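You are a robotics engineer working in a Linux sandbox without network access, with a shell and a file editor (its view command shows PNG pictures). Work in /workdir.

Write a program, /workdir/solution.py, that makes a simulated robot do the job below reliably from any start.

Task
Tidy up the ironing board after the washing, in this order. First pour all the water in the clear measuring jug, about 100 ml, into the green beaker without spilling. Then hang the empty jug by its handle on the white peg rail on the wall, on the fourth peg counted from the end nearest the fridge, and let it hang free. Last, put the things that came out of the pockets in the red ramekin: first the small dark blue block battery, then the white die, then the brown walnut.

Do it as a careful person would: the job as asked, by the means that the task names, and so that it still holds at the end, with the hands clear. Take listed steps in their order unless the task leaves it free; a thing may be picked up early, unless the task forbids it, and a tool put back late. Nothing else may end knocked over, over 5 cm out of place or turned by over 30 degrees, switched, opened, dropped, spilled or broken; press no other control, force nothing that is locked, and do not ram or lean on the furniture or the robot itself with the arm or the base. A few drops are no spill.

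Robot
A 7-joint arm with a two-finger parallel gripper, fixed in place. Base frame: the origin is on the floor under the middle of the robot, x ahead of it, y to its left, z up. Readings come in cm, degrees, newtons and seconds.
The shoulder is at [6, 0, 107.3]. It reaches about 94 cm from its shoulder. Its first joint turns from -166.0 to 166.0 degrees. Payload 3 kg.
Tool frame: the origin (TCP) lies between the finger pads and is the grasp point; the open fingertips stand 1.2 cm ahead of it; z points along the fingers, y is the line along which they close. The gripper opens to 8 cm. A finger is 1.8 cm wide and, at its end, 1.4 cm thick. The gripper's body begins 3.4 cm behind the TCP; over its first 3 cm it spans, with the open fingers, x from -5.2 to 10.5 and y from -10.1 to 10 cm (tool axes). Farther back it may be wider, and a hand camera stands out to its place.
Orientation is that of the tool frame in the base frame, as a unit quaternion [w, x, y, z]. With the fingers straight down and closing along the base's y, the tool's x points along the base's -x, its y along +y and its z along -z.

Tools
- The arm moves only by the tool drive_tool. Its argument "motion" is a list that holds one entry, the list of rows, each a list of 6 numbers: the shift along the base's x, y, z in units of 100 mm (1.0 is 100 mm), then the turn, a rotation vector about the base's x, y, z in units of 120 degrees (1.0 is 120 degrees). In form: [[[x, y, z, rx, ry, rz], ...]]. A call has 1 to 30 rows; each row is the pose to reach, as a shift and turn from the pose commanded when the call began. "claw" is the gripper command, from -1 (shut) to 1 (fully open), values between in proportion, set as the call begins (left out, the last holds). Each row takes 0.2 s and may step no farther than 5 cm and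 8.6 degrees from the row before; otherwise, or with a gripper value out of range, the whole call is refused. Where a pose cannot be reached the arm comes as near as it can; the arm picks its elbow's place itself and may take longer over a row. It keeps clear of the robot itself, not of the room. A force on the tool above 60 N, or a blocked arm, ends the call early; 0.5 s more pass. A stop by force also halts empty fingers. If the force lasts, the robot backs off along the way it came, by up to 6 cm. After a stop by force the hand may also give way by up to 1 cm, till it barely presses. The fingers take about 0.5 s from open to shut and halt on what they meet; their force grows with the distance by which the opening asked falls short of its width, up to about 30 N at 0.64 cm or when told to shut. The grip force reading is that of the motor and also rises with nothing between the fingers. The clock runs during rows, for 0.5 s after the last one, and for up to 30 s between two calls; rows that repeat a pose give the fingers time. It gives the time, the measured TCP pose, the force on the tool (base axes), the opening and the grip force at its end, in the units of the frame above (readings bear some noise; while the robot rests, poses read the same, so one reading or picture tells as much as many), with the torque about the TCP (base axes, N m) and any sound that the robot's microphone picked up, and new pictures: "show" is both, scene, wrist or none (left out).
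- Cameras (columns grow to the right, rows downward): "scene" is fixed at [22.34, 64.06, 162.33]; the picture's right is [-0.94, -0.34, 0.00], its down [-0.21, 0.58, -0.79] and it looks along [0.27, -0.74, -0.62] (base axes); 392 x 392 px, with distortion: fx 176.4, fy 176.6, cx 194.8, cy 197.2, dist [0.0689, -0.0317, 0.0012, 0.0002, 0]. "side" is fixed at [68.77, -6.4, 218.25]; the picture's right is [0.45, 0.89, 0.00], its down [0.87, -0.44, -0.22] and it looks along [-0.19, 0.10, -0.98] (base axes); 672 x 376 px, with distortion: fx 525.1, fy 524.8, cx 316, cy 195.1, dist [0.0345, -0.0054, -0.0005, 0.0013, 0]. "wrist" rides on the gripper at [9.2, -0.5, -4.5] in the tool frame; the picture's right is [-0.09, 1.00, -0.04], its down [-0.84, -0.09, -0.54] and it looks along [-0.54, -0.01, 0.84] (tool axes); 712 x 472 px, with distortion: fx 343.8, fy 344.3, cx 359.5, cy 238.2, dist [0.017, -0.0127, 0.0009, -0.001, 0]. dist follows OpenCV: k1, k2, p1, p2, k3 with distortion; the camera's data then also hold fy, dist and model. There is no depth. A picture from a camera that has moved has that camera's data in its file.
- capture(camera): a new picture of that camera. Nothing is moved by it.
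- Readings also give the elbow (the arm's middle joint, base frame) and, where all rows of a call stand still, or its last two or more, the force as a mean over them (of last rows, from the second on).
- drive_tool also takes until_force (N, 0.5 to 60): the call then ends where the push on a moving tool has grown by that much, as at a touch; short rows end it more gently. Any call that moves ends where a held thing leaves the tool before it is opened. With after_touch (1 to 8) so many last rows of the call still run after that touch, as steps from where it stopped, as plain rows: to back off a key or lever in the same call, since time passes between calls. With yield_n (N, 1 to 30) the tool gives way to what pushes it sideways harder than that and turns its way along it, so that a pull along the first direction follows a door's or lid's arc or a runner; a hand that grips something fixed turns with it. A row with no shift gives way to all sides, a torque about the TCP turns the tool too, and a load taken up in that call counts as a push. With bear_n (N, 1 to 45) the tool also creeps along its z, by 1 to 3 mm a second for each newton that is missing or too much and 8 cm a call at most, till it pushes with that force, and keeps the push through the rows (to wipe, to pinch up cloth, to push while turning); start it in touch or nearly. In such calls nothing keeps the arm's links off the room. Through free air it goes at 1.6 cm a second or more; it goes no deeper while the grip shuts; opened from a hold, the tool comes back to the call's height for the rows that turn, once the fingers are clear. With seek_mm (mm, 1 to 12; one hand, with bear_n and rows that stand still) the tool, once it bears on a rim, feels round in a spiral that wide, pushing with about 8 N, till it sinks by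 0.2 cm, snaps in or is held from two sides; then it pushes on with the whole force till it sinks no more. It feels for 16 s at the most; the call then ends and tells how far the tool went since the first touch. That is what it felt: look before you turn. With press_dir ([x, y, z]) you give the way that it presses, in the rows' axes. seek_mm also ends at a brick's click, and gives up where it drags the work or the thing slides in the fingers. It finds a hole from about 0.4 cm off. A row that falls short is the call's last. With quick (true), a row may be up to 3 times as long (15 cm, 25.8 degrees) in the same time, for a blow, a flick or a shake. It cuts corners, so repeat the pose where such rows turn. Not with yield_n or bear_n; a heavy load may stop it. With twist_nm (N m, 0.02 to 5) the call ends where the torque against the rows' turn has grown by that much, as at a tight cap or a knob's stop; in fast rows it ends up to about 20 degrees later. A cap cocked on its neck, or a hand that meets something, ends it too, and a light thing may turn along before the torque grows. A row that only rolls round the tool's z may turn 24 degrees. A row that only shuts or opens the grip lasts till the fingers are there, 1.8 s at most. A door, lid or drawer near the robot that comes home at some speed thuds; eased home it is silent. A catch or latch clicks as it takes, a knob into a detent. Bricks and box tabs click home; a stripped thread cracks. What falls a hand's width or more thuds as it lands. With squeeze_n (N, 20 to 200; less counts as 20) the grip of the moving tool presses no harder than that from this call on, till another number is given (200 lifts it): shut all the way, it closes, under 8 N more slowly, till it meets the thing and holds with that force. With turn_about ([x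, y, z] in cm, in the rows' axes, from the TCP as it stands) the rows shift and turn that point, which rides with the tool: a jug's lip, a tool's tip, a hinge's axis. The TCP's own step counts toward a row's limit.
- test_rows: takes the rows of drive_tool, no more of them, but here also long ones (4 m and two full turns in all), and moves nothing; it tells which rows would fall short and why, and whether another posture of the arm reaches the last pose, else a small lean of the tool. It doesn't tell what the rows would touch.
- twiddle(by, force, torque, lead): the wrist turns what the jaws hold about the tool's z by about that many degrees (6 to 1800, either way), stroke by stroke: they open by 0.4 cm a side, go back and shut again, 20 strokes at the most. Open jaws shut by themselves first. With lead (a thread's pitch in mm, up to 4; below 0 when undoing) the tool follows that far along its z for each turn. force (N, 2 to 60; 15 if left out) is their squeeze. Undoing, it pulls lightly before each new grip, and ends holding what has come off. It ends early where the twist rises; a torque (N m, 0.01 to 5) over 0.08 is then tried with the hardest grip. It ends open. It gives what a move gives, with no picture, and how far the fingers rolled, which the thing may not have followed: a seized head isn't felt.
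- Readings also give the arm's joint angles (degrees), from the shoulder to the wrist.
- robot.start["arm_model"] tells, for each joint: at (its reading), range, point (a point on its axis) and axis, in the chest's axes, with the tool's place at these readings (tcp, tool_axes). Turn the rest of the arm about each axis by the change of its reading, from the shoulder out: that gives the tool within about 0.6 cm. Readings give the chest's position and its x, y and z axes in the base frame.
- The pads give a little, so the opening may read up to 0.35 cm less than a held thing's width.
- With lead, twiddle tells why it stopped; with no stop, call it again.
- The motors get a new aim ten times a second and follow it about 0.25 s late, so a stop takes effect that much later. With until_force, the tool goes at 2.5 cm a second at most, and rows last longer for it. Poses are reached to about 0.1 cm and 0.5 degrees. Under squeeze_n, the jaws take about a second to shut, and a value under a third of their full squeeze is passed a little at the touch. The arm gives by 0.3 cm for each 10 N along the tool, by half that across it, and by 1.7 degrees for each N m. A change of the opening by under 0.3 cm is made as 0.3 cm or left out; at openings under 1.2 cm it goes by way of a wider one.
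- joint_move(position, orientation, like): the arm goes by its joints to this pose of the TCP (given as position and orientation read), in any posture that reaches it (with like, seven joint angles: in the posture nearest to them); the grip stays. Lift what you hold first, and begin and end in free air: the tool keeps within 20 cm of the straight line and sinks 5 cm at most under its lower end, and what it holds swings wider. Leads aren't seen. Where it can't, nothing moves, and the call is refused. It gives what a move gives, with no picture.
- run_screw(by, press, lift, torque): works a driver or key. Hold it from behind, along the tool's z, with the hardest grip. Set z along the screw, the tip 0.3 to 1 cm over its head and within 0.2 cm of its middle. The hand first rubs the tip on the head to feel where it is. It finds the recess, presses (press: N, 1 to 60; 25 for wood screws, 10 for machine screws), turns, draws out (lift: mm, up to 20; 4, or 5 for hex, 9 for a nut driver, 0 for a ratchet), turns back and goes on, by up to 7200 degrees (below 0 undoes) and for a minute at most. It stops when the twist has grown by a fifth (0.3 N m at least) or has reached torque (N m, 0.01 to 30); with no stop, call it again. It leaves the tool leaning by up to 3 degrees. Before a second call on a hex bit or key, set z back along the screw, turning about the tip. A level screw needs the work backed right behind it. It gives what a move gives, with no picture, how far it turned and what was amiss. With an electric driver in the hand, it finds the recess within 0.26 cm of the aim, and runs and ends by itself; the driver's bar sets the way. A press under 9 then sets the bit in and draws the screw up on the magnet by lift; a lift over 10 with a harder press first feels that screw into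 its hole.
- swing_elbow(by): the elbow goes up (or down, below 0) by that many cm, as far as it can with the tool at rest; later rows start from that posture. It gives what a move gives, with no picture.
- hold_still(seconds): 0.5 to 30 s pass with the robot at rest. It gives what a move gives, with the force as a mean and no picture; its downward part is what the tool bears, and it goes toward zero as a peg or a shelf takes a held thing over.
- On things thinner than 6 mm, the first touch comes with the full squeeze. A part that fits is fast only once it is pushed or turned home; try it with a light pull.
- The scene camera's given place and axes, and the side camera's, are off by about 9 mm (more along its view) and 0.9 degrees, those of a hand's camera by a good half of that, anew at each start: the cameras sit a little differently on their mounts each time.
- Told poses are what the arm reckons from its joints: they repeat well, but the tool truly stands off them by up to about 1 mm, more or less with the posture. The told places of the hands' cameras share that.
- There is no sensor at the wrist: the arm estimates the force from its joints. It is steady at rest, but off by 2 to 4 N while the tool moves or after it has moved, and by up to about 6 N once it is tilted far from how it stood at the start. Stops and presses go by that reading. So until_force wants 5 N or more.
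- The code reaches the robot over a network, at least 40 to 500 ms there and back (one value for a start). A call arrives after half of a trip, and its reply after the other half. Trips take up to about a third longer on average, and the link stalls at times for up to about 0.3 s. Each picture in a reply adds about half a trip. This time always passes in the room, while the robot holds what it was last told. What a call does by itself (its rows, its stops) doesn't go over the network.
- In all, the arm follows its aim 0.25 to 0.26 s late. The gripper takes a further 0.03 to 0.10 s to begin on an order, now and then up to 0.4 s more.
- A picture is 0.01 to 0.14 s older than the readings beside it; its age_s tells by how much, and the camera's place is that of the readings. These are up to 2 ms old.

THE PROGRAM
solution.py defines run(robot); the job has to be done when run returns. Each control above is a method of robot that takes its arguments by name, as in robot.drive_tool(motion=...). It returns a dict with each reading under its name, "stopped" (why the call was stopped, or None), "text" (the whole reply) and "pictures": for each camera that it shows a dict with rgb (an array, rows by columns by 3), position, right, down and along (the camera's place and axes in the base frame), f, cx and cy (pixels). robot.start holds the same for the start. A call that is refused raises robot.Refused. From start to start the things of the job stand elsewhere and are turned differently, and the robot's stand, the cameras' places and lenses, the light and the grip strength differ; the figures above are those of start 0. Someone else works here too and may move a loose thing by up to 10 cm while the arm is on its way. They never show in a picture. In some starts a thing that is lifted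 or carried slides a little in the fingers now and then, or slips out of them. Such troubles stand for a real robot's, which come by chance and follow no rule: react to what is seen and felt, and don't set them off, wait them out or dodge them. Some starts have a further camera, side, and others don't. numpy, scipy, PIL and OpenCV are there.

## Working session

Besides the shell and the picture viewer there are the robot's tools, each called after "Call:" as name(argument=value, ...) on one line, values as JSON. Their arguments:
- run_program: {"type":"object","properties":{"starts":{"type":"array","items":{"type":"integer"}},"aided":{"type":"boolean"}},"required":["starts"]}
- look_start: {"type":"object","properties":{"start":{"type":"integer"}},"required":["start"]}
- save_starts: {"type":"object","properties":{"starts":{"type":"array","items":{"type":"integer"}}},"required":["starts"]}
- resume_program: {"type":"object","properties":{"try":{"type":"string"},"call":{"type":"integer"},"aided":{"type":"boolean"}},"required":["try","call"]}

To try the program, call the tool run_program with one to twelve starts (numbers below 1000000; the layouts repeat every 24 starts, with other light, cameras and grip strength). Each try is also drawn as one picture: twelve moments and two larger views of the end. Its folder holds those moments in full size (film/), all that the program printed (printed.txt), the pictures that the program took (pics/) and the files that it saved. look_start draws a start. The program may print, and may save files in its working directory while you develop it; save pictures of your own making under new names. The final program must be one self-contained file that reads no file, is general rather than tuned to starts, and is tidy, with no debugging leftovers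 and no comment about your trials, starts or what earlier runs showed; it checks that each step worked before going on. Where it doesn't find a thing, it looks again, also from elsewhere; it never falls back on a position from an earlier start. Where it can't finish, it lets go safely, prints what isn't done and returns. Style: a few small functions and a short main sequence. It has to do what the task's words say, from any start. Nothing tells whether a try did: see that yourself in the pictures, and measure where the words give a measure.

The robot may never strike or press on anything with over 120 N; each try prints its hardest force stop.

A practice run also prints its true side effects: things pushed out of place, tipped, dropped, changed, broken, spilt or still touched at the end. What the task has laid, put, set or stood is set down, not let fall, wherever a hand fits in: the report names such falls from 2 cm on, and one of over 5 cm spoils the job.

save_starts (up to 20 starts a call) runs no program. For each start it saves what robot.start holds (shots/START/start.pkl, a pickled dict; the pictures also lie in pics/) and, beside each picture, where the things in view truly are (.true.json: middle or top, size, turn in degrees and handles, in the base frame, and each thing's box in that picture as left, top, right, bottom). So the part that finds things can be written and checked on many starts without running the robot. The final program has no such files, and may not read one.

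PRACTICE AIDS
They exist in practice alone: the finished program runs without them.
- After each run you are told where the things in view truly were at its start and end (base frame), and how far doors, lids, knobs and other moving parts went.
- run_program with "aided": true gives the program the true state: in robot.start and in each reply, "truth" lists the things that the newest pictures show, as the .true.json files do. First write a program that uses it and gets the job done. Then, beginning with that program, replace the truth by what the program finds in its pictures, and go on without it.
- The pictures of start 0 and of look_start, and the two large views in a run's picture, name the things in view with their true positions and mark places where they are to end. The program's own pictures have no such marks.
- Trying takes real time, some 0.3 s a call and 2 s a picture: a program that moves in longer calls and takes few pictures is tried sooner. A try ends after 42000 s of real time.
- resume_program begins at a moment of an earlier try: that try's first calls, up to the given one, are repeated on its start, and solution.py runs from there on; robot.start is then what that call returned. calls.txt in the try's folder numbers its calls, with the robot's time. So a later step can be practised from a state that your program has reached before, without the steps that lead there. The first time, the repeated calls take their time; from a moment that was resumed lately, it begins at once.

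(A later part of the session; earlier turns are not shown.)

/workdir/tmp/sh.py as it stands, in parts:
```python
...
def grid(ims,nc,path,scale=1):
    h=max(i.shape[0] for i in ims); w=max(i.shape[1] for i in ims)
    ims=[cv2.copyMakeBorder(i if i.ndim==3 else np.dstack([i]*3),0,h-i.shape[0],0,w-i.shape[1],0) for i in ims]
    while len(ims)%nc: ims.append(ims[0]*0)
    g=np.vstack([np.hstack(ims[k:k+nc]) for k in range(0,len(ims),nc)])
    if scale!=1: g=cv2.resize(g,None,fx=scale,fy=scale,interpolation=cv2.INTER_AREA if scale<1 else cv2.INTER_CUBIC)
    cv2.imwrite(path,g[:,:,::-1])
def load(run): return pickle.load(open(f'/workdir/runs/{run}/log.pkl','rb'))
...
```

```bash
cd /workdir && ls -la dev tmp runs | head -120
```

```text
dev:
total 76
drwxr-xr-x 2 agent agent  4096 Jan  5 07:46 .
drwxr-xr-x 8 agent agent  4096 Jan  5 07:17 ..
-rw-r--r-- 1 agent agent  1756 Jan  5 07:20 base0.py
-rwxr-xr-x 1 agent agent   137 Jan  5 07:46 build.sh
-rw-r--r-- 1 agent agent  3402 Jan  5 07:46 p1_geometry.py
-rw-r--r-- 1 agent agent  8747 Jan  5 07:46 p2_arm.py
-rw-r--r-- 1 agent agent  9222 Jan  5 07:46 p3_vision.py
-rw-r--r-- 1 agent agent  1546 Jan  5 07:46 p4_room.py
-rw-r--r-- 1 agent agent  3999 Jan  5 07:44 phys1.py
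-rw-r--r-- 1 agent agent 22917 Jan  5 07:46 sol.py

runs:
total 68
drwxr-xr-x 17 agent agent 4096 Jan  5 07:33 .
drwxr-xr-x  8 agent agent 4096 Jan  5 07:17 ..
drwxr-xr-x  4 agent agent 4096 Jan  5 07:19 003_start0
drwxr-xr-x  4 agent agent 4096 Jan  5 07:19 003_start1
drwxr-xr-x  4 agent agent 4096 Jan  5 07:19 003_start10
drwxr-xr-x  4 agent agent 4096 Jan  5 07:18 003_start11
drwxr-xr-x  4 agent agent 4096 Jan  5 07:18 003_start2
drwxr-xr-x  4 agent agent 4096 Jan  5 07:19 003_start3
drwxr-xr-x  4 agent agent 4096 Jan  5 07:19 003_start4
drwxr-xr-x  4 agent agent 4096 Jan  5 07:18 003_start5
drwxr-xr-x  4 agent agent 4096 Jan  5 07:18 003_start6
drwxr-xr-x  4 agent agent 4096 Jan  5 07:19 003_start7
drwxr-xr-x  4 agent agent 4096 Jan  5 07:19 003_start8
drwxr-xr-x  4 agent agent 4096 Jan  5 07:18 003_start9
drwxr-xr-x  4 agent agent 4096 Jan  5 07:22 004_start8
drwxr-xr-x  4 agent agent 4096 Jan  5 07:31 005_start8
drwxr-xr-x  4 agent agent 4096 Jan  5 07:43 006_start8

tmp:
total 27444
drwxr-xr-x 2 agent agent    4096 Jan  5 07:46 .
drwxr-xr-x 8 agent agent    4096 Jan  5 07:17 ..
-rw-r--r-- 1 agent agent    1840 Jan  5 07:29 boards.pkl
-rw-r--r-- 1 agent agent    2726 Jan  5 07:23 cal.py
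-rw-r--r-- 1 agent agent    1848 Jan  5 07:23 cam.py
-rw-r--r-- 1 agent agent    1792 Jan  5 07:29 kin.py
-rw-r--r-- 1 agent agent 2725819 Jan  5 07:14 m_scene0.png
-rw-r--r-- 1 agent agent 2741483 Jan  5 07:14 m_scene1.png
-rw-r--r-- 1 agent agent 4465299 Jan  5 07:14 m_side0.png
-rw-r--r-- 1 agent agent 4540852 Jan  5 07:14 m_side1.png
-rw-r--r-- 1 agent agent 5828369 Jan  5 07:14 m_wrist0.png
-rw-r--r-- 1 agent agent 5582338 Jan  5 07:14 m_wrist1.png
-rw-r--r-- 1 agent agent     439 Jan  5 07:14 mont.py
-rw-r--r-- 1 agent agent     742 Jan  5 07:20 sh.py
-rw-r--r-- 1 agent agent    1469 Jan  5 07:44 t1.py
-rw-r--r-- 1 agent agent    1583 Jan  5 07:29 t2.py
-rw-r--r-- 1 agent agent     630 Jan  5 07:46 t3.py
-rw-r--r-- 1 agent agent     756 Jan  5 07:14 tab.py
-rw-r--r-- 1 agent agent 1625827 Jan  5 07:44 v.png
-rw-r--r-- 1 agent agent  526839 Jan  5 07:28 v2.png
-rw-r--r-- 1 agent agent     176 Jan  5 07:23 x8.npy
```

```bash
cd /workdir && cat dev/p1_geometry.py dev/p2_arm.py
```

```text
"""Pour the jug into the beaker, hang it on the fourth peg, and put the pocket things in the ramekin.

Lengths are in cm and angles in degrees; poses are 4 x 4 matrices in the base frame. Things are found
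with the wrist camera, by fitting their outlines to pictures from several sides. Each motion is picked
from many candidates that are first traced with a model of the arm and of its surroundings.
"""
import itertools

import cv2
import numpy as np
from scipy.optimize import least_squares
from scipy.spatial.transform import Rotation

X, Y, Z = np.eye(3)


class Trouble(Exception):
    """A step did not work."""


# ---------------------------------------------------------------- geometry

def shift(x=0.0, y=0.0, z=0.0):
    """Pose of a shift; like the other helpers here it also takes arrays and then gives many poses."""
    offset = np.stack(np.broadcast_arrays(x, y, z), -1)
    pose = np.tile(np.eye(4), offset.shape[:-1] + (1, 1))
    pose[..., :3, 3] = offset
    return pose


def at(point):
    return shift(*np.moveaxis(np.asarray(point, float), -1, 0))


def turn(axis, degrees=1.0):
    vector = np.radians(np.asarray(degrees, float))[..., None] * axis
    pose = np.tile(np.eye(4), vector.shape[:-1] + (1, 1))
    pose[..., :3, :3] = Rotation.from_rotvec(vector.reshape(-1, 3)).as_matrix().reshape(vector.shape + (3,))
    return pose


def place(pose):
    return pose[..., :3, 3]


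def attitude(pose):
    return at(-place(pose)) @ pose


def bearing(vector):
    return np.degrees(np.arctan2(vector[..., 1], vector[..., 0]))


def length(vector):
    return np.linalg.norm(vector, axis=-1)


def apply(pose, points):
    """Points (..., n, 3) carried by poses (..., 4, 4)."""
    return points @ np.swapaxes(pose[..., :3, :3], -1, -2) + pose[..., None, :3, 3]


def difference(start, end):
    """Shift and rotation vector that lead from one pose to another."""
    spin = end[..., :3, :3] @ np.swapaxes(start[..., :3, :3], -1, -2)
    vector = Rotation.from_matrix(spin.reshape(-1, 3, 3)).as_rotvec(degrees=True)
    return place(end) - place(start), vector.reshape(spin.shape[:-1])


def between(start, end, step, step_degrees):
    """Poses on the straight way to `end`, that one included."""
    offset, spin = difference(start, end)
    count = int(max(length(offset).max() / step, length(spin).max() / step_degrees)) + 1
    return [at(place(start) + part * offset) @ turn(spin, part) @ attitude(start)
            for part in np.arange(1, count + 1) / count]


def combinations(*choices):
    """All combinations of the choices, as one flat array for each."""
    return [axis.ravel() for axis in np.meshgrid(*choices, indexing="ij")]


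def span(reach, step):
    return np.arange(-reach, reach + step / 2, step)


inverse = np.linalg.inv
FINGERS_DOWN = turn(Y, 180)


class Solid:
    """A box about a pose, widened in its x-y plane by a radius; with no width it is a cylinder."""

    def __init__(self, pose, half_size, radius=0.0):
        self.into, self.half_size, self.radius = inverse(pose), np.array(half_size, float), radius

    def distance(self, points):
        beyond = np.abs(apply(self.into, points)) - self.half_size
        side = np.hypot(np.maximum(beyond[..., 0], 0), np.maximum(beyond[..., 1], 0)) - self.radius
        end = beyond[..., 2]
        return np.hypot(np.maximum(side, 0), np.maximum(end, 0)) + np.minimum(np.maximum(side, end), 0)


# ---------------------------------------------------------------- the arm

# Balls (x, y, z, radius) that cover the gripper's body and the flange, in the tool frame.
HAND_BALLS = np.array([(0, y, z, 2.2) for y in np.linspace(-8.3, 8.3, 7) for z in (-5.3, -8.8)] + [
    (-3.6, 0, -6.3, 2.5), (6, 0, -8.5, 1.2), (1.3, -7.3, -13, 2.3), (-1.3, -7.3, -13, 2.3),
    (0, 7.5, -11.5, 1.5), (0, 0, -13.5, 4.9), (0, 0, -19, 5.2), (0, 0, -26, 5.5)])
EASY_RANGE = np.array([(-155, 155), (-90, 90), (-150, 150), (26, 160), (-155, 155), (10, 145), (-203, 113)])
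HOME = np.array([0, -22, 0, 85, 0, 117, 0.0])


class ArmModel:
    """Kinematics and clearance of the arm, for many postures (n, 7) at once."""

    def __init__(self, start, camera_mount):
        model, chest = start["arm_model"], np.array(start["chest position"])
        self.zero, self.axes = np.array(model["at"]), np.array(model["axis"])
        self.axes /= length(self.axes)[:, None]
        self.points = np.array(model["point"]) + chest
        self.tool = at(model["tcp"] + chest)
        self.tool[:3, :3] = Rotation.from_matrix(np.transpose(model["tool_axes"])).as_matrix()
        self.shoulder = self.points[0]
        self.hand = np.vstack([HAND_BALLS, [*place(camera_mount @ shift(z=-1.6)), 2.5]])
        self.column = Solid(at(self.shoulder - 20 * Z), (0, 0, 28), 11)

    def forward(self, joints):
        """Tool poses, and a point on each joint's axis with that axis."""
        pose, points, axes = shift(np.zeros(len(joints))), [], []
        turns = at(self.points) @ turn(self.axes, joints - self.zero) @ at(-self.points)
        for i in range(7):
            points.append(pose[:, :3, :3] @ self.points[i] + place(pose))
            axes.append(pose[:, :3, :3] @ self.axes[i])
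            pose = pose @ turns[:, i]
        return pose @ self.tool, np.stack(points, 1), np.stack(axes, 1)

    def solve(self, joints, goal, rounds):
        """Postures near `joints` that reach the goals, and whether they do."""
        for _ in range(rounds):
            pose, points, axes = self.forward(joints)
            offset, spin = difference(pose, goal)
            error = np.hstack([offset / 30, np.radians(spin)])
            effect = np.concatenate([np.cross(axes, place(pose)[:, None] - points) / 30, axes], 2)
            normal = np.swapaxes(effect, 1, 2) @ effect + 1e-3 * np.eye(6)
            step = np.degrees(effect @ np.linalg.solve(normal, error[..., None]))[..., 0]
            joints = joints + step / np.maximum(1, np.abs(step).max(1, keepdims=True) / 20)
            joints[:, 3] = np.maximum(joints[:, 3], 18)
        return joints, length(error) < 0.02

    def postures(self, goals):
        """Postures with different elbow places for the goals, and the goal that each belongs to."""
        index, swing = combinations(np.arange(len(goals)), (-45, 0, 45))
        seeds = np.tile([0, 20, 0, 85, 0, 75, -45.0], (len(index), 1))
        seeds[:, 0] = bearing(place(goals[index] @ shift(z=-20)) - self.shoulder) + swing
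        seeds[:, 2] = -swing
        joints, reached = self.solve(seeds, goals[index], 20)
        joints[:, 6] = (joints[:, 6] + 225) % 360 - 225
        return index[reached], joints[reached]

    def strain(self, joints, solids, opening, load=None):
        """Cost of postures for nearness to joint ends and solids; infinite where they meet one."""
        pose, points, axes = self.forward(joints)
        fingers = [(0, side * (opening / 2 + y), z, 1.0) for side in (-1, 1) for y, z in ((0.6, 0.1), (1.7, -2.2))]
        balls = np.tile(np.vstack([self.hand, fingers]), (len(joints), 1, 1))
        balls = balls if load is None else np.concatenate([balls, load], 1)
        elbow, wrist, bulge = points[:, 3], points[:, 5], 7 * axes[:, 5]
        links = np.stack([wrist, wrist + bulge, wrist + bulge - 12 * axes[:, 4], wrist - 24 * axes[:, 4], elbow], 1)
        centres = np.concatenate([apply(pose, balls[..., :3]), links], 1)
        radii = np.r_[balls[0, :, 3], 7, 7, 6, 8, 11]
        gaps = np.hstack([solid.distance(centres) - radii for solid in [self.column, *solids]])
        slack = np.minimum(joints - EASY_RANGE[:, 0], EASY_RANGE[:, 1] - joints)
        cost = 3 * np.exp(-np.maximum(gaps, 0) / 0.9).sum(1) + np.exp(-np.maximum(slack, 0) / 12).sum(1)
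        return np.where((gaps.min(1) > 0) & (slack.min(1) > 0), cost + (joints[:, 2] / 150) ** 2, np.inf)

    def trace(self, joints, path, solids, opening, load=None):
        """Cost of driving along paths (a list of pose arrays), and the postures at their ends."""
        joints = np.array(np.broadcast_to(joints, (len(path[-1]), 7)))
        worst, travel = np.zeros(len(joints)), np.zeros(len(joints))
        for start, end in zip([self.forward(joints)[0], *path], path):
            for goal in between(start, end, 5, 12):
                live = np.isfinite(worst)
                if not live.any():
                    return worst, joints
                moved, reached = self.solve(joints[live], goal[live], 3)
                strain = self.strain(moved, solids, opening, None if load is None else load[live])
                step = np.abs(moved - joints[live]).max(1)
                worst[live] = np.where(reached & (step < 35), np.maximum(worst[live], strain), np.inf)
                travel[live] += step
                joints[live] = moved
        return worst + travel / 400, joints


def cheapest(costs, what):
    if not np.isfinite(costs).any():
        raise Trouble(f"there is no clear way to {what}")
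    return int(np.argmin(costs))


class Arm:
    """The robot's controls, in terms of poses."""

    def __init__(self, robot):
        self.robot, self.reading = robot, robot.start
        self.mount = inverse(self.pose) @ camera_pose(robot.start["pictures"]["wrist"])
        self.model = ArmModel(robot.start, self.mount)

    @property
    def pose(self):
        spin = Rotation.from_quat(np.roll(self.reading["orientation"], -1)).as_rotvec(degrees=True)
        return at(self.reading["position"]) @ turn(spin)

    @property
    def joints(self):
        return np.array(self.reading["joint angles"], float)

    @property
    def opening(self):
        return self.reading["grip_width"]

    def drive(self, *path, step=3.0, step_degrees=6.0, **options):
        """Drive straight from pose to pose; tell whether the last one was reached unhindered."""
        poses = [pose for start, end in zip([self.pose, *path], path)
                 for pose in between(start, end, step, step_degrees)] + [path[-1]]
        for first in range(0, len(poses), 30):
            offset, spin = difference(self.pose, np.array(poses[first:first + 30]))
            self.reading = self.robot.drive_tool(motion=[np.hstack([offset / 10, spin / 120]).tolist()], **options)
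            offset, spin = difference(self.pose, poses[first:first + 30][-1])
            if self.reading["stopped"] or length(offset) > 0.7 or length(spin) > 2.5:
                return False
        return True

    def go(self, *path, **options):
        if not self.drive(*path, **options):
            raise Trouble(f"the arm did not get through ({self.reading['stopped'] or 'it fell short'})")

    def grip(self, opening, **options):
        self.reading = self.robot.drive_tool(motion=[[[0.0] * 6] * 4], claw=opening / 4 - 1, **options)

    def rest(self, seconds):
        self.reading = self.robot.hold_still(seconds=seconds)

    def travel(self, goal, solids):
        """Go by the joints to a posture, by way of drawn-in ones where the direct way is not clear."""
        start = self.joints
        near, far = (np.r_[q[0] + q[2] * np.cos(np.radians(q[1])), HOME[1:6], q[6]] for q in (start, goal))
        ways = [[start, goal]] + [
            [start, start + a * (near - start), goal + b * (far - goal), goal]
            for a, b in itertools.product((0.0, 0.25, 0.5, 1.0), repeat=2)]
        costs = [self.model.strain(np.vstack([np.linspace(a, b, 30) for a, b in zip(way, way[1:])])[3:],
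                                   solids, self.opening).max() + np.abs(np.diff(way, axis=0)).sum() / 400
                 for way in ways]
        way = ways[cheapest(costs, "move the arm")]
        for a, b in zip(way, way[1:]):
            for joints in np.linspace(a, b, int(np.ceil((np.abs(b - a) / ([40] * 6 + [100])).max())) + 1)[1:]:
                pose = self.model.forward(joints[None])[0][0]
                self.reading = self.robot.joint_move(
                    position=place(pose).tolist(), like=joints.tolist(),
                    orientation=np.roll(Rotation.from_matrix(pose[:3, :3]).as_quat(), 1).tolist())
                if self.reading["stopped"]:
                    raise Trouble(f"the arm was stopped ({self.reading['stopped']})")
```

```bash
cd /workdir && cat dev/p3_vision.py dev/p4_room.py dev/build.sh; cat tmp/t3.py tmp/sh.py
```

```text
# ---------------------------------------------------------------- pictures

def camera_pose(picture):
    pose = at(picture["position"])
    axes = np.transpose([picture["right"], picture["down"], picture["along"]])
    pose[:3, :3] = Rotation.from_matrix(axes).as_matrix()
    return pose


def sample(image, pixels):
    """The image's values at pixels (n, ..., 2); NaN outside of it."""
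    flat = np.ascontiguousarray(pixels.reshape(len(pixels), -1, 2), np.float32)
    values = cv2.remap(image, flat, None, cv2.INTER_LINEAR, borderValue=(np.nan,) * 4)
    return values.reshape(pixels.shape[:-1] + image.shape[2:])


class View:
    """An undistorted wrist picture; `log` holds the logarithm of its colours, NaN behind the fingers."""

    def __init__(self, picture, tool, opening, calibration):
        self.told_pose, self.tool, self.calibration = camera_pose(picture), tool, calibration
        self.lens = np.array([[picture["f"], 0, picture["cx"]],
                              [0, picture.get("fy", picture["f"]), picture["cy"]], [0, 0, 1]])
        rgb = np.asarray(picture["rgb"], np.float32)
        maps = cv2.initUndistortRectifyMap(self.lens, np.array(picture.get("dist", [0] * 5), float), None,
                                           self.lens, rgb.shape[1::-1], cv2.CV_32FC1)
        self.rgb = cv2.remap(rgb, *maps, cv2.INTER_CUBIC, borderMode=cv2.BORDER_REPLICATE).clip(0, 255)
        self.free = cv2.remap(np.ones(rgb.shape[:2], np.uint8), *maps, cv2.INTER_NEAREST)
        for side in (-1, 1):
            finger = np.array([(x, side * (opening / 2 + y), z) for x in (-1.4, 1.4)
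                               for y, z in ((-0.5, 1.7), (2, 1.7), (-0.5, -1), (3.3, -2), (0, -3.4), (3.3, -3.4))])
            cv2.fillConvexPoly(self.free, cv2.convexHull(self.project(tool, finger)[0].astype(np.int32)), 0)
        self.log = np.where(self.free[..., None], np.log(self.rgb + 12), np.float32(np.nan))
        self.features = None

    @property
    def pose(self):
        return self.told_pose @ self.calibration.correction

    def project(self, poses, points):
        """Pixels and depths of points that are carried by poses."""
        matrix = (self.lens @ (inverse(self.pose) @ poses)[..., :3, :]).astype(np.float32)
        seen = apply(matrix, np.asarray(points, np.float32))
        depth = np.maximum(seen[..., 2:], 0.5)
        return np.where(seen[..., 2:] > 0, seen[..., :2] / depth, -1e4), depth


class Calibration:
    """The error of the wrist camera's told mounting, found from features seen in several views."""

    def __init__(self):
        self.correction, self.views, self.matches = np.eye(4), [], []

    def add(self, view):
        sift = cv2.SIFT_create(1500, contrastThreshold=0.015)
        spots, marks = sift.detectAndCompute(view.rgb.mean(2).astype(np.uint8), view.free)
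        if len(spots) < 2:
            return
        rays = np.array([(spot.pt[0] - 0.25, spot.pt[1] - 0.25, 1) for spot in spots]) @ inverse(view.lens).T
        view.features = rays / length(rays)[:, None], marks, np.array([spot.size for spot in spots])
        for other in self.views:
            if length(place(view.pose) - place(other.pose)) > 6:
                self.match(view, other)
        self.views.append(view)

    def match(self, first, second):
        """Keep the pairs of rays that nearly meet, away from the robot's own moving body."""
        (rays_a, marks_a, sizes_a), (rays_b, marks_b, sizes_b) = first.features, second.features
        i, j = np.array([(best.queryIdx, best.trainIdx) for best, other in cv2.BFMatcher().knnMatch(marks_a, marks_b, 2)
                         if best.distance < 0.75 * other.distance], int).reshape(-1, 2).T
        a, b = rays_a[i] @ first.pose[:3, :3].T, rays_b[j] @ second.pose[:3, :3].T
        base, normal = place(second.pose) - place(first.pose), np.cross(a, b) + 1e-9
        depth = (np.cross(base, b) * normal).sum(1) / length(normal) ** 2
        points = place(first.pose) + depth[:, None] * a
        good = (depth > 18) & (np.abs(normal @ base) / length(normal) < 1.5 + 0.025 * depth) & (length(points[:, :2]) > 24)
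        if good.any():
            weights = 1 / (1 + (sizes_a[i] + sizes_b[j]) / 12)
            self.matches.append((first.told_pose, second.told_pose, rays_a[i][good], rays_b[j][good], weights[good]))

    def misses(self, error):
        """How far, in about pixels, matched rays miss each other under a mounting error."""
        correction, misses = at(error[:3]) @ turn(error[3:]), [0.5 * error]
        for first, second, rays_a, rays_b, weights in self.matches:
            first, second = first @ correction, second @ correction
            a, b, base = rays_a @ first[:3, :3].T, rays_b @ second[:3, :3].T, place(second) - place(first)
            across = np.cross(base, a)
            misses.append(320 * weights * (across * b).sum(1) / np.hypot(length(across), length(np.cross(base, b))))
        return np.concatenate(misses)

    def update(self):
        error = np.zeros(6)
        for tolerance in (3, 1, 0.4):
            error = least_squares(self.misses, error, loss="cauchy", f_scale=tolerance).x
        self.correction = at(error[:3]) @ turn(error[3:])


# ---------------------------------------------------------------- fitting outlines
# An outline is an array (strokes, 6, 4): short strokes of points (x, y, z, offset). The offset moves
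# a point sideways as the camera sees it, which gives the silhouette of something round.

def strokes(corners, size):
    """A line through corners (x, y, z) or (x, y, z, offset), cut into strokes of about this size."""
    corners = np.array([(*corner, 0)[:4] for corner in corners], float)
    along = np.r_[0, np.cumsum(length(np.diff(corners[:, :3], axis=0)))]
    count = 6 * max(1, round(along[-1] / size))
    spots = (np.arange(count) + 0.5) / count * along[-1]
    return np.stack([np.interp(spots, along, column) for column in corners.T], -1).reshape(-1, 6, 4)


def ring(radius, height, count=49):
    angles = np.linspace(0, 2 * np.pi, count)
    return np.stack([radius * np.cos(angles), radius * np.sin(angles), np.full(count, height)], -1)


def flanks(corners, size):
    """Both silhouettes of something round, given by points on its axis with their radii."""
    one = strokes(corners, size)
    return np.vstack([one, one * (1, 1, 1, -1)])


class EdgeScore:
    """How well an outline at given poses lies on the edges of the views, from 0 to 1.

    `blur` (pixels) sets the catching range, `contrast` the step that counts half, and `lines` how much
    thin lines count beside steps.
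    """

    def __init__(self, views, outline, blur=1.0, contrast=0.06, lines=0.0):
        self.views, self.outline, self.blur, self.contrast, self.lines = views, outline, blur, contrast, lines
        self.images = [cv2.GaussianBlur(view.log, (0, 0), 0.7 * blur) for view in views]

    def strengths(self, view, image, poses):
        shape = (len(poses), *self.outline.shape[:2], -1)
        pixels, depth = (part.reshape(shape) for part in view.project(poses, self.outline[..., :3].reshape(-1, 3)))
        normal = (pixels[:, :, -1:] - pixels[:, :, :1])[..., ::-1] * np.float32([1, -1])
        normal /= length(normal)[..., None] + 1e-6
        if self.outline[..., 3].any():
            aside = ((pixels[:, :, 3:4] - view.lens[:2, 2]) * normal).sum(-1, keepdims=True)
            pixels = pixels + normal * (np.hypot(view.lens[0, 0], aside) * self.outline[..., 3:] / depth)
        left, right = (sample(image, pixels + side * 1.2 * self.blur * normal).mean(2) for side in (-1, 1))
        energy = ((left - right) ** 2).mean(-1)
        if self.lines:
            energy += self.lines * ((left + right - 2 * sample(image, pixels).mean(2)) ** 2).mean(-1)
        return np.sqrt(energy) / (np.sqrt(energy) + self.contrast)

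    def __call__(self, poses):
        scores = []
        for first in range(0, len(poses), 1000):
            each = np.hstack([self.strengths(view, image, poses[first:first + 1000])
                              for view, image in zip(self.views, self.images)])
            scores.append(np.nansum(each, 1) / (0.8 * np.isfinite(each).sum(1) + 0.2 * each.shape[1]))
        return np.concatenate(scores)


def best_of(score, poses):
    return poses[np.argmax(score(poses))]


def refine(score, pose, spread, rounds=7, count=120):
    """Climb to the best pose nearby. `spread`: along x, y, z, about x, y, z, and in size (a fraction)."""
    def varied(changes):
        poses = pose @ at(changes[:, :3]) @ turn(changes[:, 3:6])
        poses[:, :3, :3] *= 1 + changes[:, 6, None, None]
        return poses

    random, middle, spread = np.random.default_rng(0), np.zeros(7), np.array(spread, float)
    for _ in range(rounds):
        changes = np.vstack([middle, middle + spread * random.standard_normal((count, 7))])
        top = changes[np.argsort(-score(varied(changes)))[:count // 10]]
        middle, spread = top[:count // 20].mean(0), 0.75 * top.std(0) + 0.25 * spread
    return varied(middle[None])[0]


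def size_of(pose):
    return length(pose[:3, 0])


def rigid(pose):
    """A fitted pose without its change of size."""
    return pose @ np.diag([1 / size_of(pose)] * 3 + [1])


# ---------------------------------------------------------------- board and rail
# Both frames have y toward the wall, so x points to the right as one faces it: to the fridge's end of
# the room. The board's origin is on its top, that of the rail midway between the knobs of its pegs.

BOARD_SIDE = [(-36, 0, 0), (-36, 18.5, 0), (35, 18.5, 0), (42, 17, 0), (70, 4.5, 0), (72, 0, 0)]
BOARD_OUTLINE = np.vstack([strokes(np.multiply(BOARD_SIDE, (1, side, 1)), 9) for side in (-1, 1)])
PEG_PLACES = shift(12.5 * np.arange(2.5, -3, -1))
PEG_NUMBER = 4
PEG_SLOPE = -0.1
PEG_OUTLINE = np.vstack([flanks([(0, y, PEG_SLOPE * y, radius) for y, radius in part], size) for part, size in (
    (((1.6, 0.65), (6.2, 0.65)), 2.3), (((-0.15, 1.08), (0.15, 1.08)), 1))])
PLATE_OUTLINE = np.vstack([strokes([(x, 7.3, -5.7), (x, 7.3, 3.0)], 3) for x in (-37.5, 37.5)] +
                          [strokes([(-37.5, 7.3, z), (37.5, 7.3, z)], 12) for z in (-5.7, 3.0)])


def find_board(views, shoulder):
    """The ironing board's pose and how well it fits."""
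    heading, along, away = combinations(np.arange(-75, 36, 3), np.arange(-39, 61, 3), np.arange(25, 80, 2))
    poses = at(shoulder - 19.5 * Z) @ turn(Z, heading) @ shift(along, away)
    pose = best_of(EdgeScore(views, BOARD_OUTLINE, 5, 0.25), poses)
    pose = refine(EdgeScore(views, BOARD_OUTLINE, 3, 0.2), pose, (3, 1.5, 1.5, 0, 0, 2, 0.02))
    score = EdgeScore(views, BOARD_OUTLINE, 1.5, 0.15)
    pose = refine(score, pose, (1, 0.5, 0.7, 0, 0, 0.7, 0.01))
    return pose, score(pose[None])[0]


#!/bin/bash
cd /workdir; cat dev/p[0-9]*.py > dev/sol.py; cp dev/sol.py solution.py
for f in "$@"; do cat dev/$f.py >> solution.py; done
import sys,time; sys.path[:0]=['tmp','dev']
from sol import *
from sh import *
np.set_printoptions(precision=2,suppress=True,linewidth=150)
B=pickle.load(open('tmp/boards.pkl','rb'))
def tp(r): return at(r['position'])@turn(Rotation.from_quat(np.roll(r["orientation"], -1)).as_rotvec(degrees=True))
for i in range(12):
    cal=Calibration(); V=[View(l['pic'],tp(l['state']),8,cal) for l in load(f'003_start{i}')[:6]]
    t=time.time(); p,s=find_board(V[:3],np.array([6,0,107.3])); a,x,y,z=B[i]
    print(i,place(inverse(shift(x,y,z)@turn(Z,a))@p),round(bearing(p[:3,0])-a,1),size_of(p).round(3),s.round(2),round(time.time()-t,1))
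import pickle,sys,numpy as np,cv2
def grid(ims,nc,path,scale=1):
    h=max(i.shape[0] for i in ims); w=max(i.shape[1] for i in ims)
    ims=[cv2.copyMakeBorder(i if i.ndim==3 else np.dstack([i]*3),0,h-i.shape[0],0,w-i.shape[1],0) for i in ims]
    while len(ims)%nc: ims.append(ims[0]*0)
    g=np.vstack([np.hstack(ims[k:k+nc]) for k in range(0,len(ims),nc)])
    if scale!=1: g=cv2.resize(g,None,fx=scale,fy=scale,interpolation=cv2.INTER_AREA if scale<1 else cv2.INTER_CUBIC)
    cv2.imwrite(path,g[:,:,::-1])
def load(run): return pickle.load(open(f'/workdir/runs/{run}/log.pkl','rb'))
if __name__=='__main__':
    L=load(sys.argv[1]); grid([l['pic']['rgb'] for l in L if l['cam']=='wrist'],int(sys.argv[2]),'tmp/v.png',float(sys.argv[3]))
```

```bash
cd /workdir && cat dev/phys1.py | sed -n 1,260p
```

```text
import pickle, time
import numpy as np, cv2
from scipy.spatial.transform import Rotation as Rot
DOWN=np.diag([-1.,1,-1])
def rot(axis,deg): return Rot.from_rotvec(np.radians(deg)*np.asarray(axis,float)).as_matrix()
def pose(r):
    w,x,y,z=r['orientation']; return np.array(r['position'],float),Rot.from_quat([x,y,z,w]).as_matrix()
class Arm:
    def __init__(s,robot): s.r=robot; s.last=robot.start; s.log=[]
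    def move(s,p,R,step=4.,turn=8.,**kw):
        for _ in range(5):
            p0,R0=pose(s.last); d=np.asarray(p)-p0; w=np.degrees(Rot.from_matrix(R@R0.T).as_rotvec())
            n=max(1,int(np.ceil(max(np.linalg.norm(d)/step,np.linalg.norm(w)/turn))))
            rows=[[*(d*k/n/10),*(w*k/n/120)] for k in range(1,min(n,29)+1)]
            rows.append(rows[-1])
            s.last=s.r.drive_tool(motion=[rows],**kw)
            if s.last['stopped']: print('STOP',s.last['text'])
            if n<=29 or s.last['stopped']: break
        return s.last
    def snap(s,tag,cam='wrist'):
        r=s.r.capture(camera=cam); pic=r['pictures'][cam]
        s.log.append(dict(tag=tag,cam=cam,pic=pic,truth=r.get('truth'),state={k:v for k,v in s.last.items() if k not in('pictures',)}))
        return r
    def save(s): pickle.dump(s.log,open('log.pkl','wb'))
def mount(robot):
    p,R=pose(robot.start); c=robot.start['pictures']['wrist']
    return R.T@(c['position']-p), R.T@np.array([c['right'],c['down'],c['along']]).T
def view(robot,target,dist,az,pitch):
    """camera looks along azimuth az, pitch deg from straight down"""
    t,C=mount(robot); a=C[:,2]; own=np.degrees(np.arctan2(-a[0],a[2]))
    R=rot([0,0,1],az)@rot([0,1,0],own-pitch)@DOWN
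    return np.asarray(target)-dist*R@a-R@t,R
def tr(r): return {t['name']:t for t in r['truth']}
def H(p=(0,0,0),R=np.eye(3)):
    T=np.eye(4);T[:3,:3]=R;T[:3,3]=p;return T
X,Y,Z=np.eye(3)
def grasp(side,lean):
    R=rot(X,-3.4*side)@rot(Y,lean)@DOWN
    if lean<0: R=R@rot(Z,180)
    return H([0,5.82*side,13.1],R)
def run(robot):
    a=Arm(robot); T=tr(robot.start); j=T['measuring jug']; f=open('log.txt','w')
    def go(T,tag=None,**k):
        r=a.move(T[:3,3],T[:3,:3],**k); print(tag,r['t'],(np.array(r['position'])-T[:3,3]).round(2),r['force'],r['moment'],r['grip_width'],r['grasp_force'],r['joint angles'],r.get('sound'),file=f,flush=True)
        if tag: c=a.snap(tag); print('   ',tr(c).get('measuring jug'),file=f); a.save()
    J=H([*j['centre'][:2],j['foot_top_z'][0]],rot(Z,j['yaw']))@H([-1.45,0,0]); G=grasp(-1,30)
    go(H(20*Z)@J@G); go(H(6*Z)@J@G,'pre',claw=0); go(J@G,'at',step=1.5); go(J@G,claw=-1); go(J@G,'shut'); go(H(10*Z)@J@G,'lift',step=1.5)
    b=T['picnic beaker']; B=np.array([*b['centre'][:2],b['foot_top_z'][1]])
    def P(t): return H(B,rot(Z,20))@H([.8,0,np.interp(t,[0,65,110],[15,1.5,1.5])],rot(Y,-t))@H([7.2,0,-14.5])@G
    go(P(0),'over',step=2)
    for t in (20,40,55,65): go(P(t),f't{t}' if t==65 else None,step=2,turn=4)
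    for t in (70,75,80,85,90,95,105): go(P(t),f't{t}',turn=.6)
    a.snap('side','side'); robot.hold_still(seconds=2)
    for t in (85,65,40,20,0): go(P(t),step=2,turn=4)
    go(H(10*Z)@J@G,'back',step=2); go(J@G,'down',step=1); go(J@G,claw=0); go(H(10*Z)@J@G,'off')
    go(H(14*Z)@J@H([0,0,13],rot(Z,90)@DOWN)); G=grasp(-1,-30)
    j=tr(a.snap('re'))['measuring jug']
    J=H([*j['centre'][:2],j['foot_top_z'][0]],rot(Z,j['yaw']))@H([-1.45,0,0])
    go(H(10*Z)@J@G,'pre');go(J@G,'at',step=1.5); go(J@G,claw=-1); go(J@G); go(H(12*Z)@J@G,'lift',step=1.5)
    K=H([36.98,59.91,144.44],rot(Z,1.7))
    def Q(d,hk=(7.3,0,10.5)): return K@H([0,d,-.1*d],rot(Y,-53))@H(-np.array(hk))@G
    go(Q(-12),'h12',step=2,turn=4)
    for d in (-4,-2.5,-1,1.0): go(Q(d),f'h{d}',step=.5)
    a.snap('side','side')
    E=Q(1.0,(7.95,0,11.8)); go(E,'seat',step=.3); go(E,'open',claw=-.6); go(E,claw=-.2); go(E@H([0,0,-6]),'away',step=1);go(H([-3,-12,0])@E@H([0,0,-6]),'away2'); robot.hold_still(seconds=3); a.snap('side','side'); print(tr(a.snap('s','scene'))['measuring jug'],file=f)
    a.save()
```

```bash
cd /workdir && python3 -c "
import sys; sys.path[:0]=['tmp']
from sh import *
ims=[]
for i in (0,4,6): ims+=[l['pic']['rgb'] for l in load(f'003_start{i}') if l['cam']=='wrist'][:6]
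grid(ims,3,'tmp/v.png',0.75)"; ls start0/pics runs/006_start8 runs/006_start8/film
```

```text
runs/006_start8:
calls.txt
film
film.png
log.pkl
log.txt
pics
printed.txt
solution.py

runs/006_start8/film:
00_0s.png
01_13s.png
02_26s.png
03_32s.png
04_43s.png
05_56s.png
06_68s.png
07_81s.png
08_95s.png
09_100s.png
10_114s.png
11_114s.png

start0/pics:
000_scene.json
000_scene.png
000_side.json
000_side.png
000_wrist.json
000_wrist.png
```

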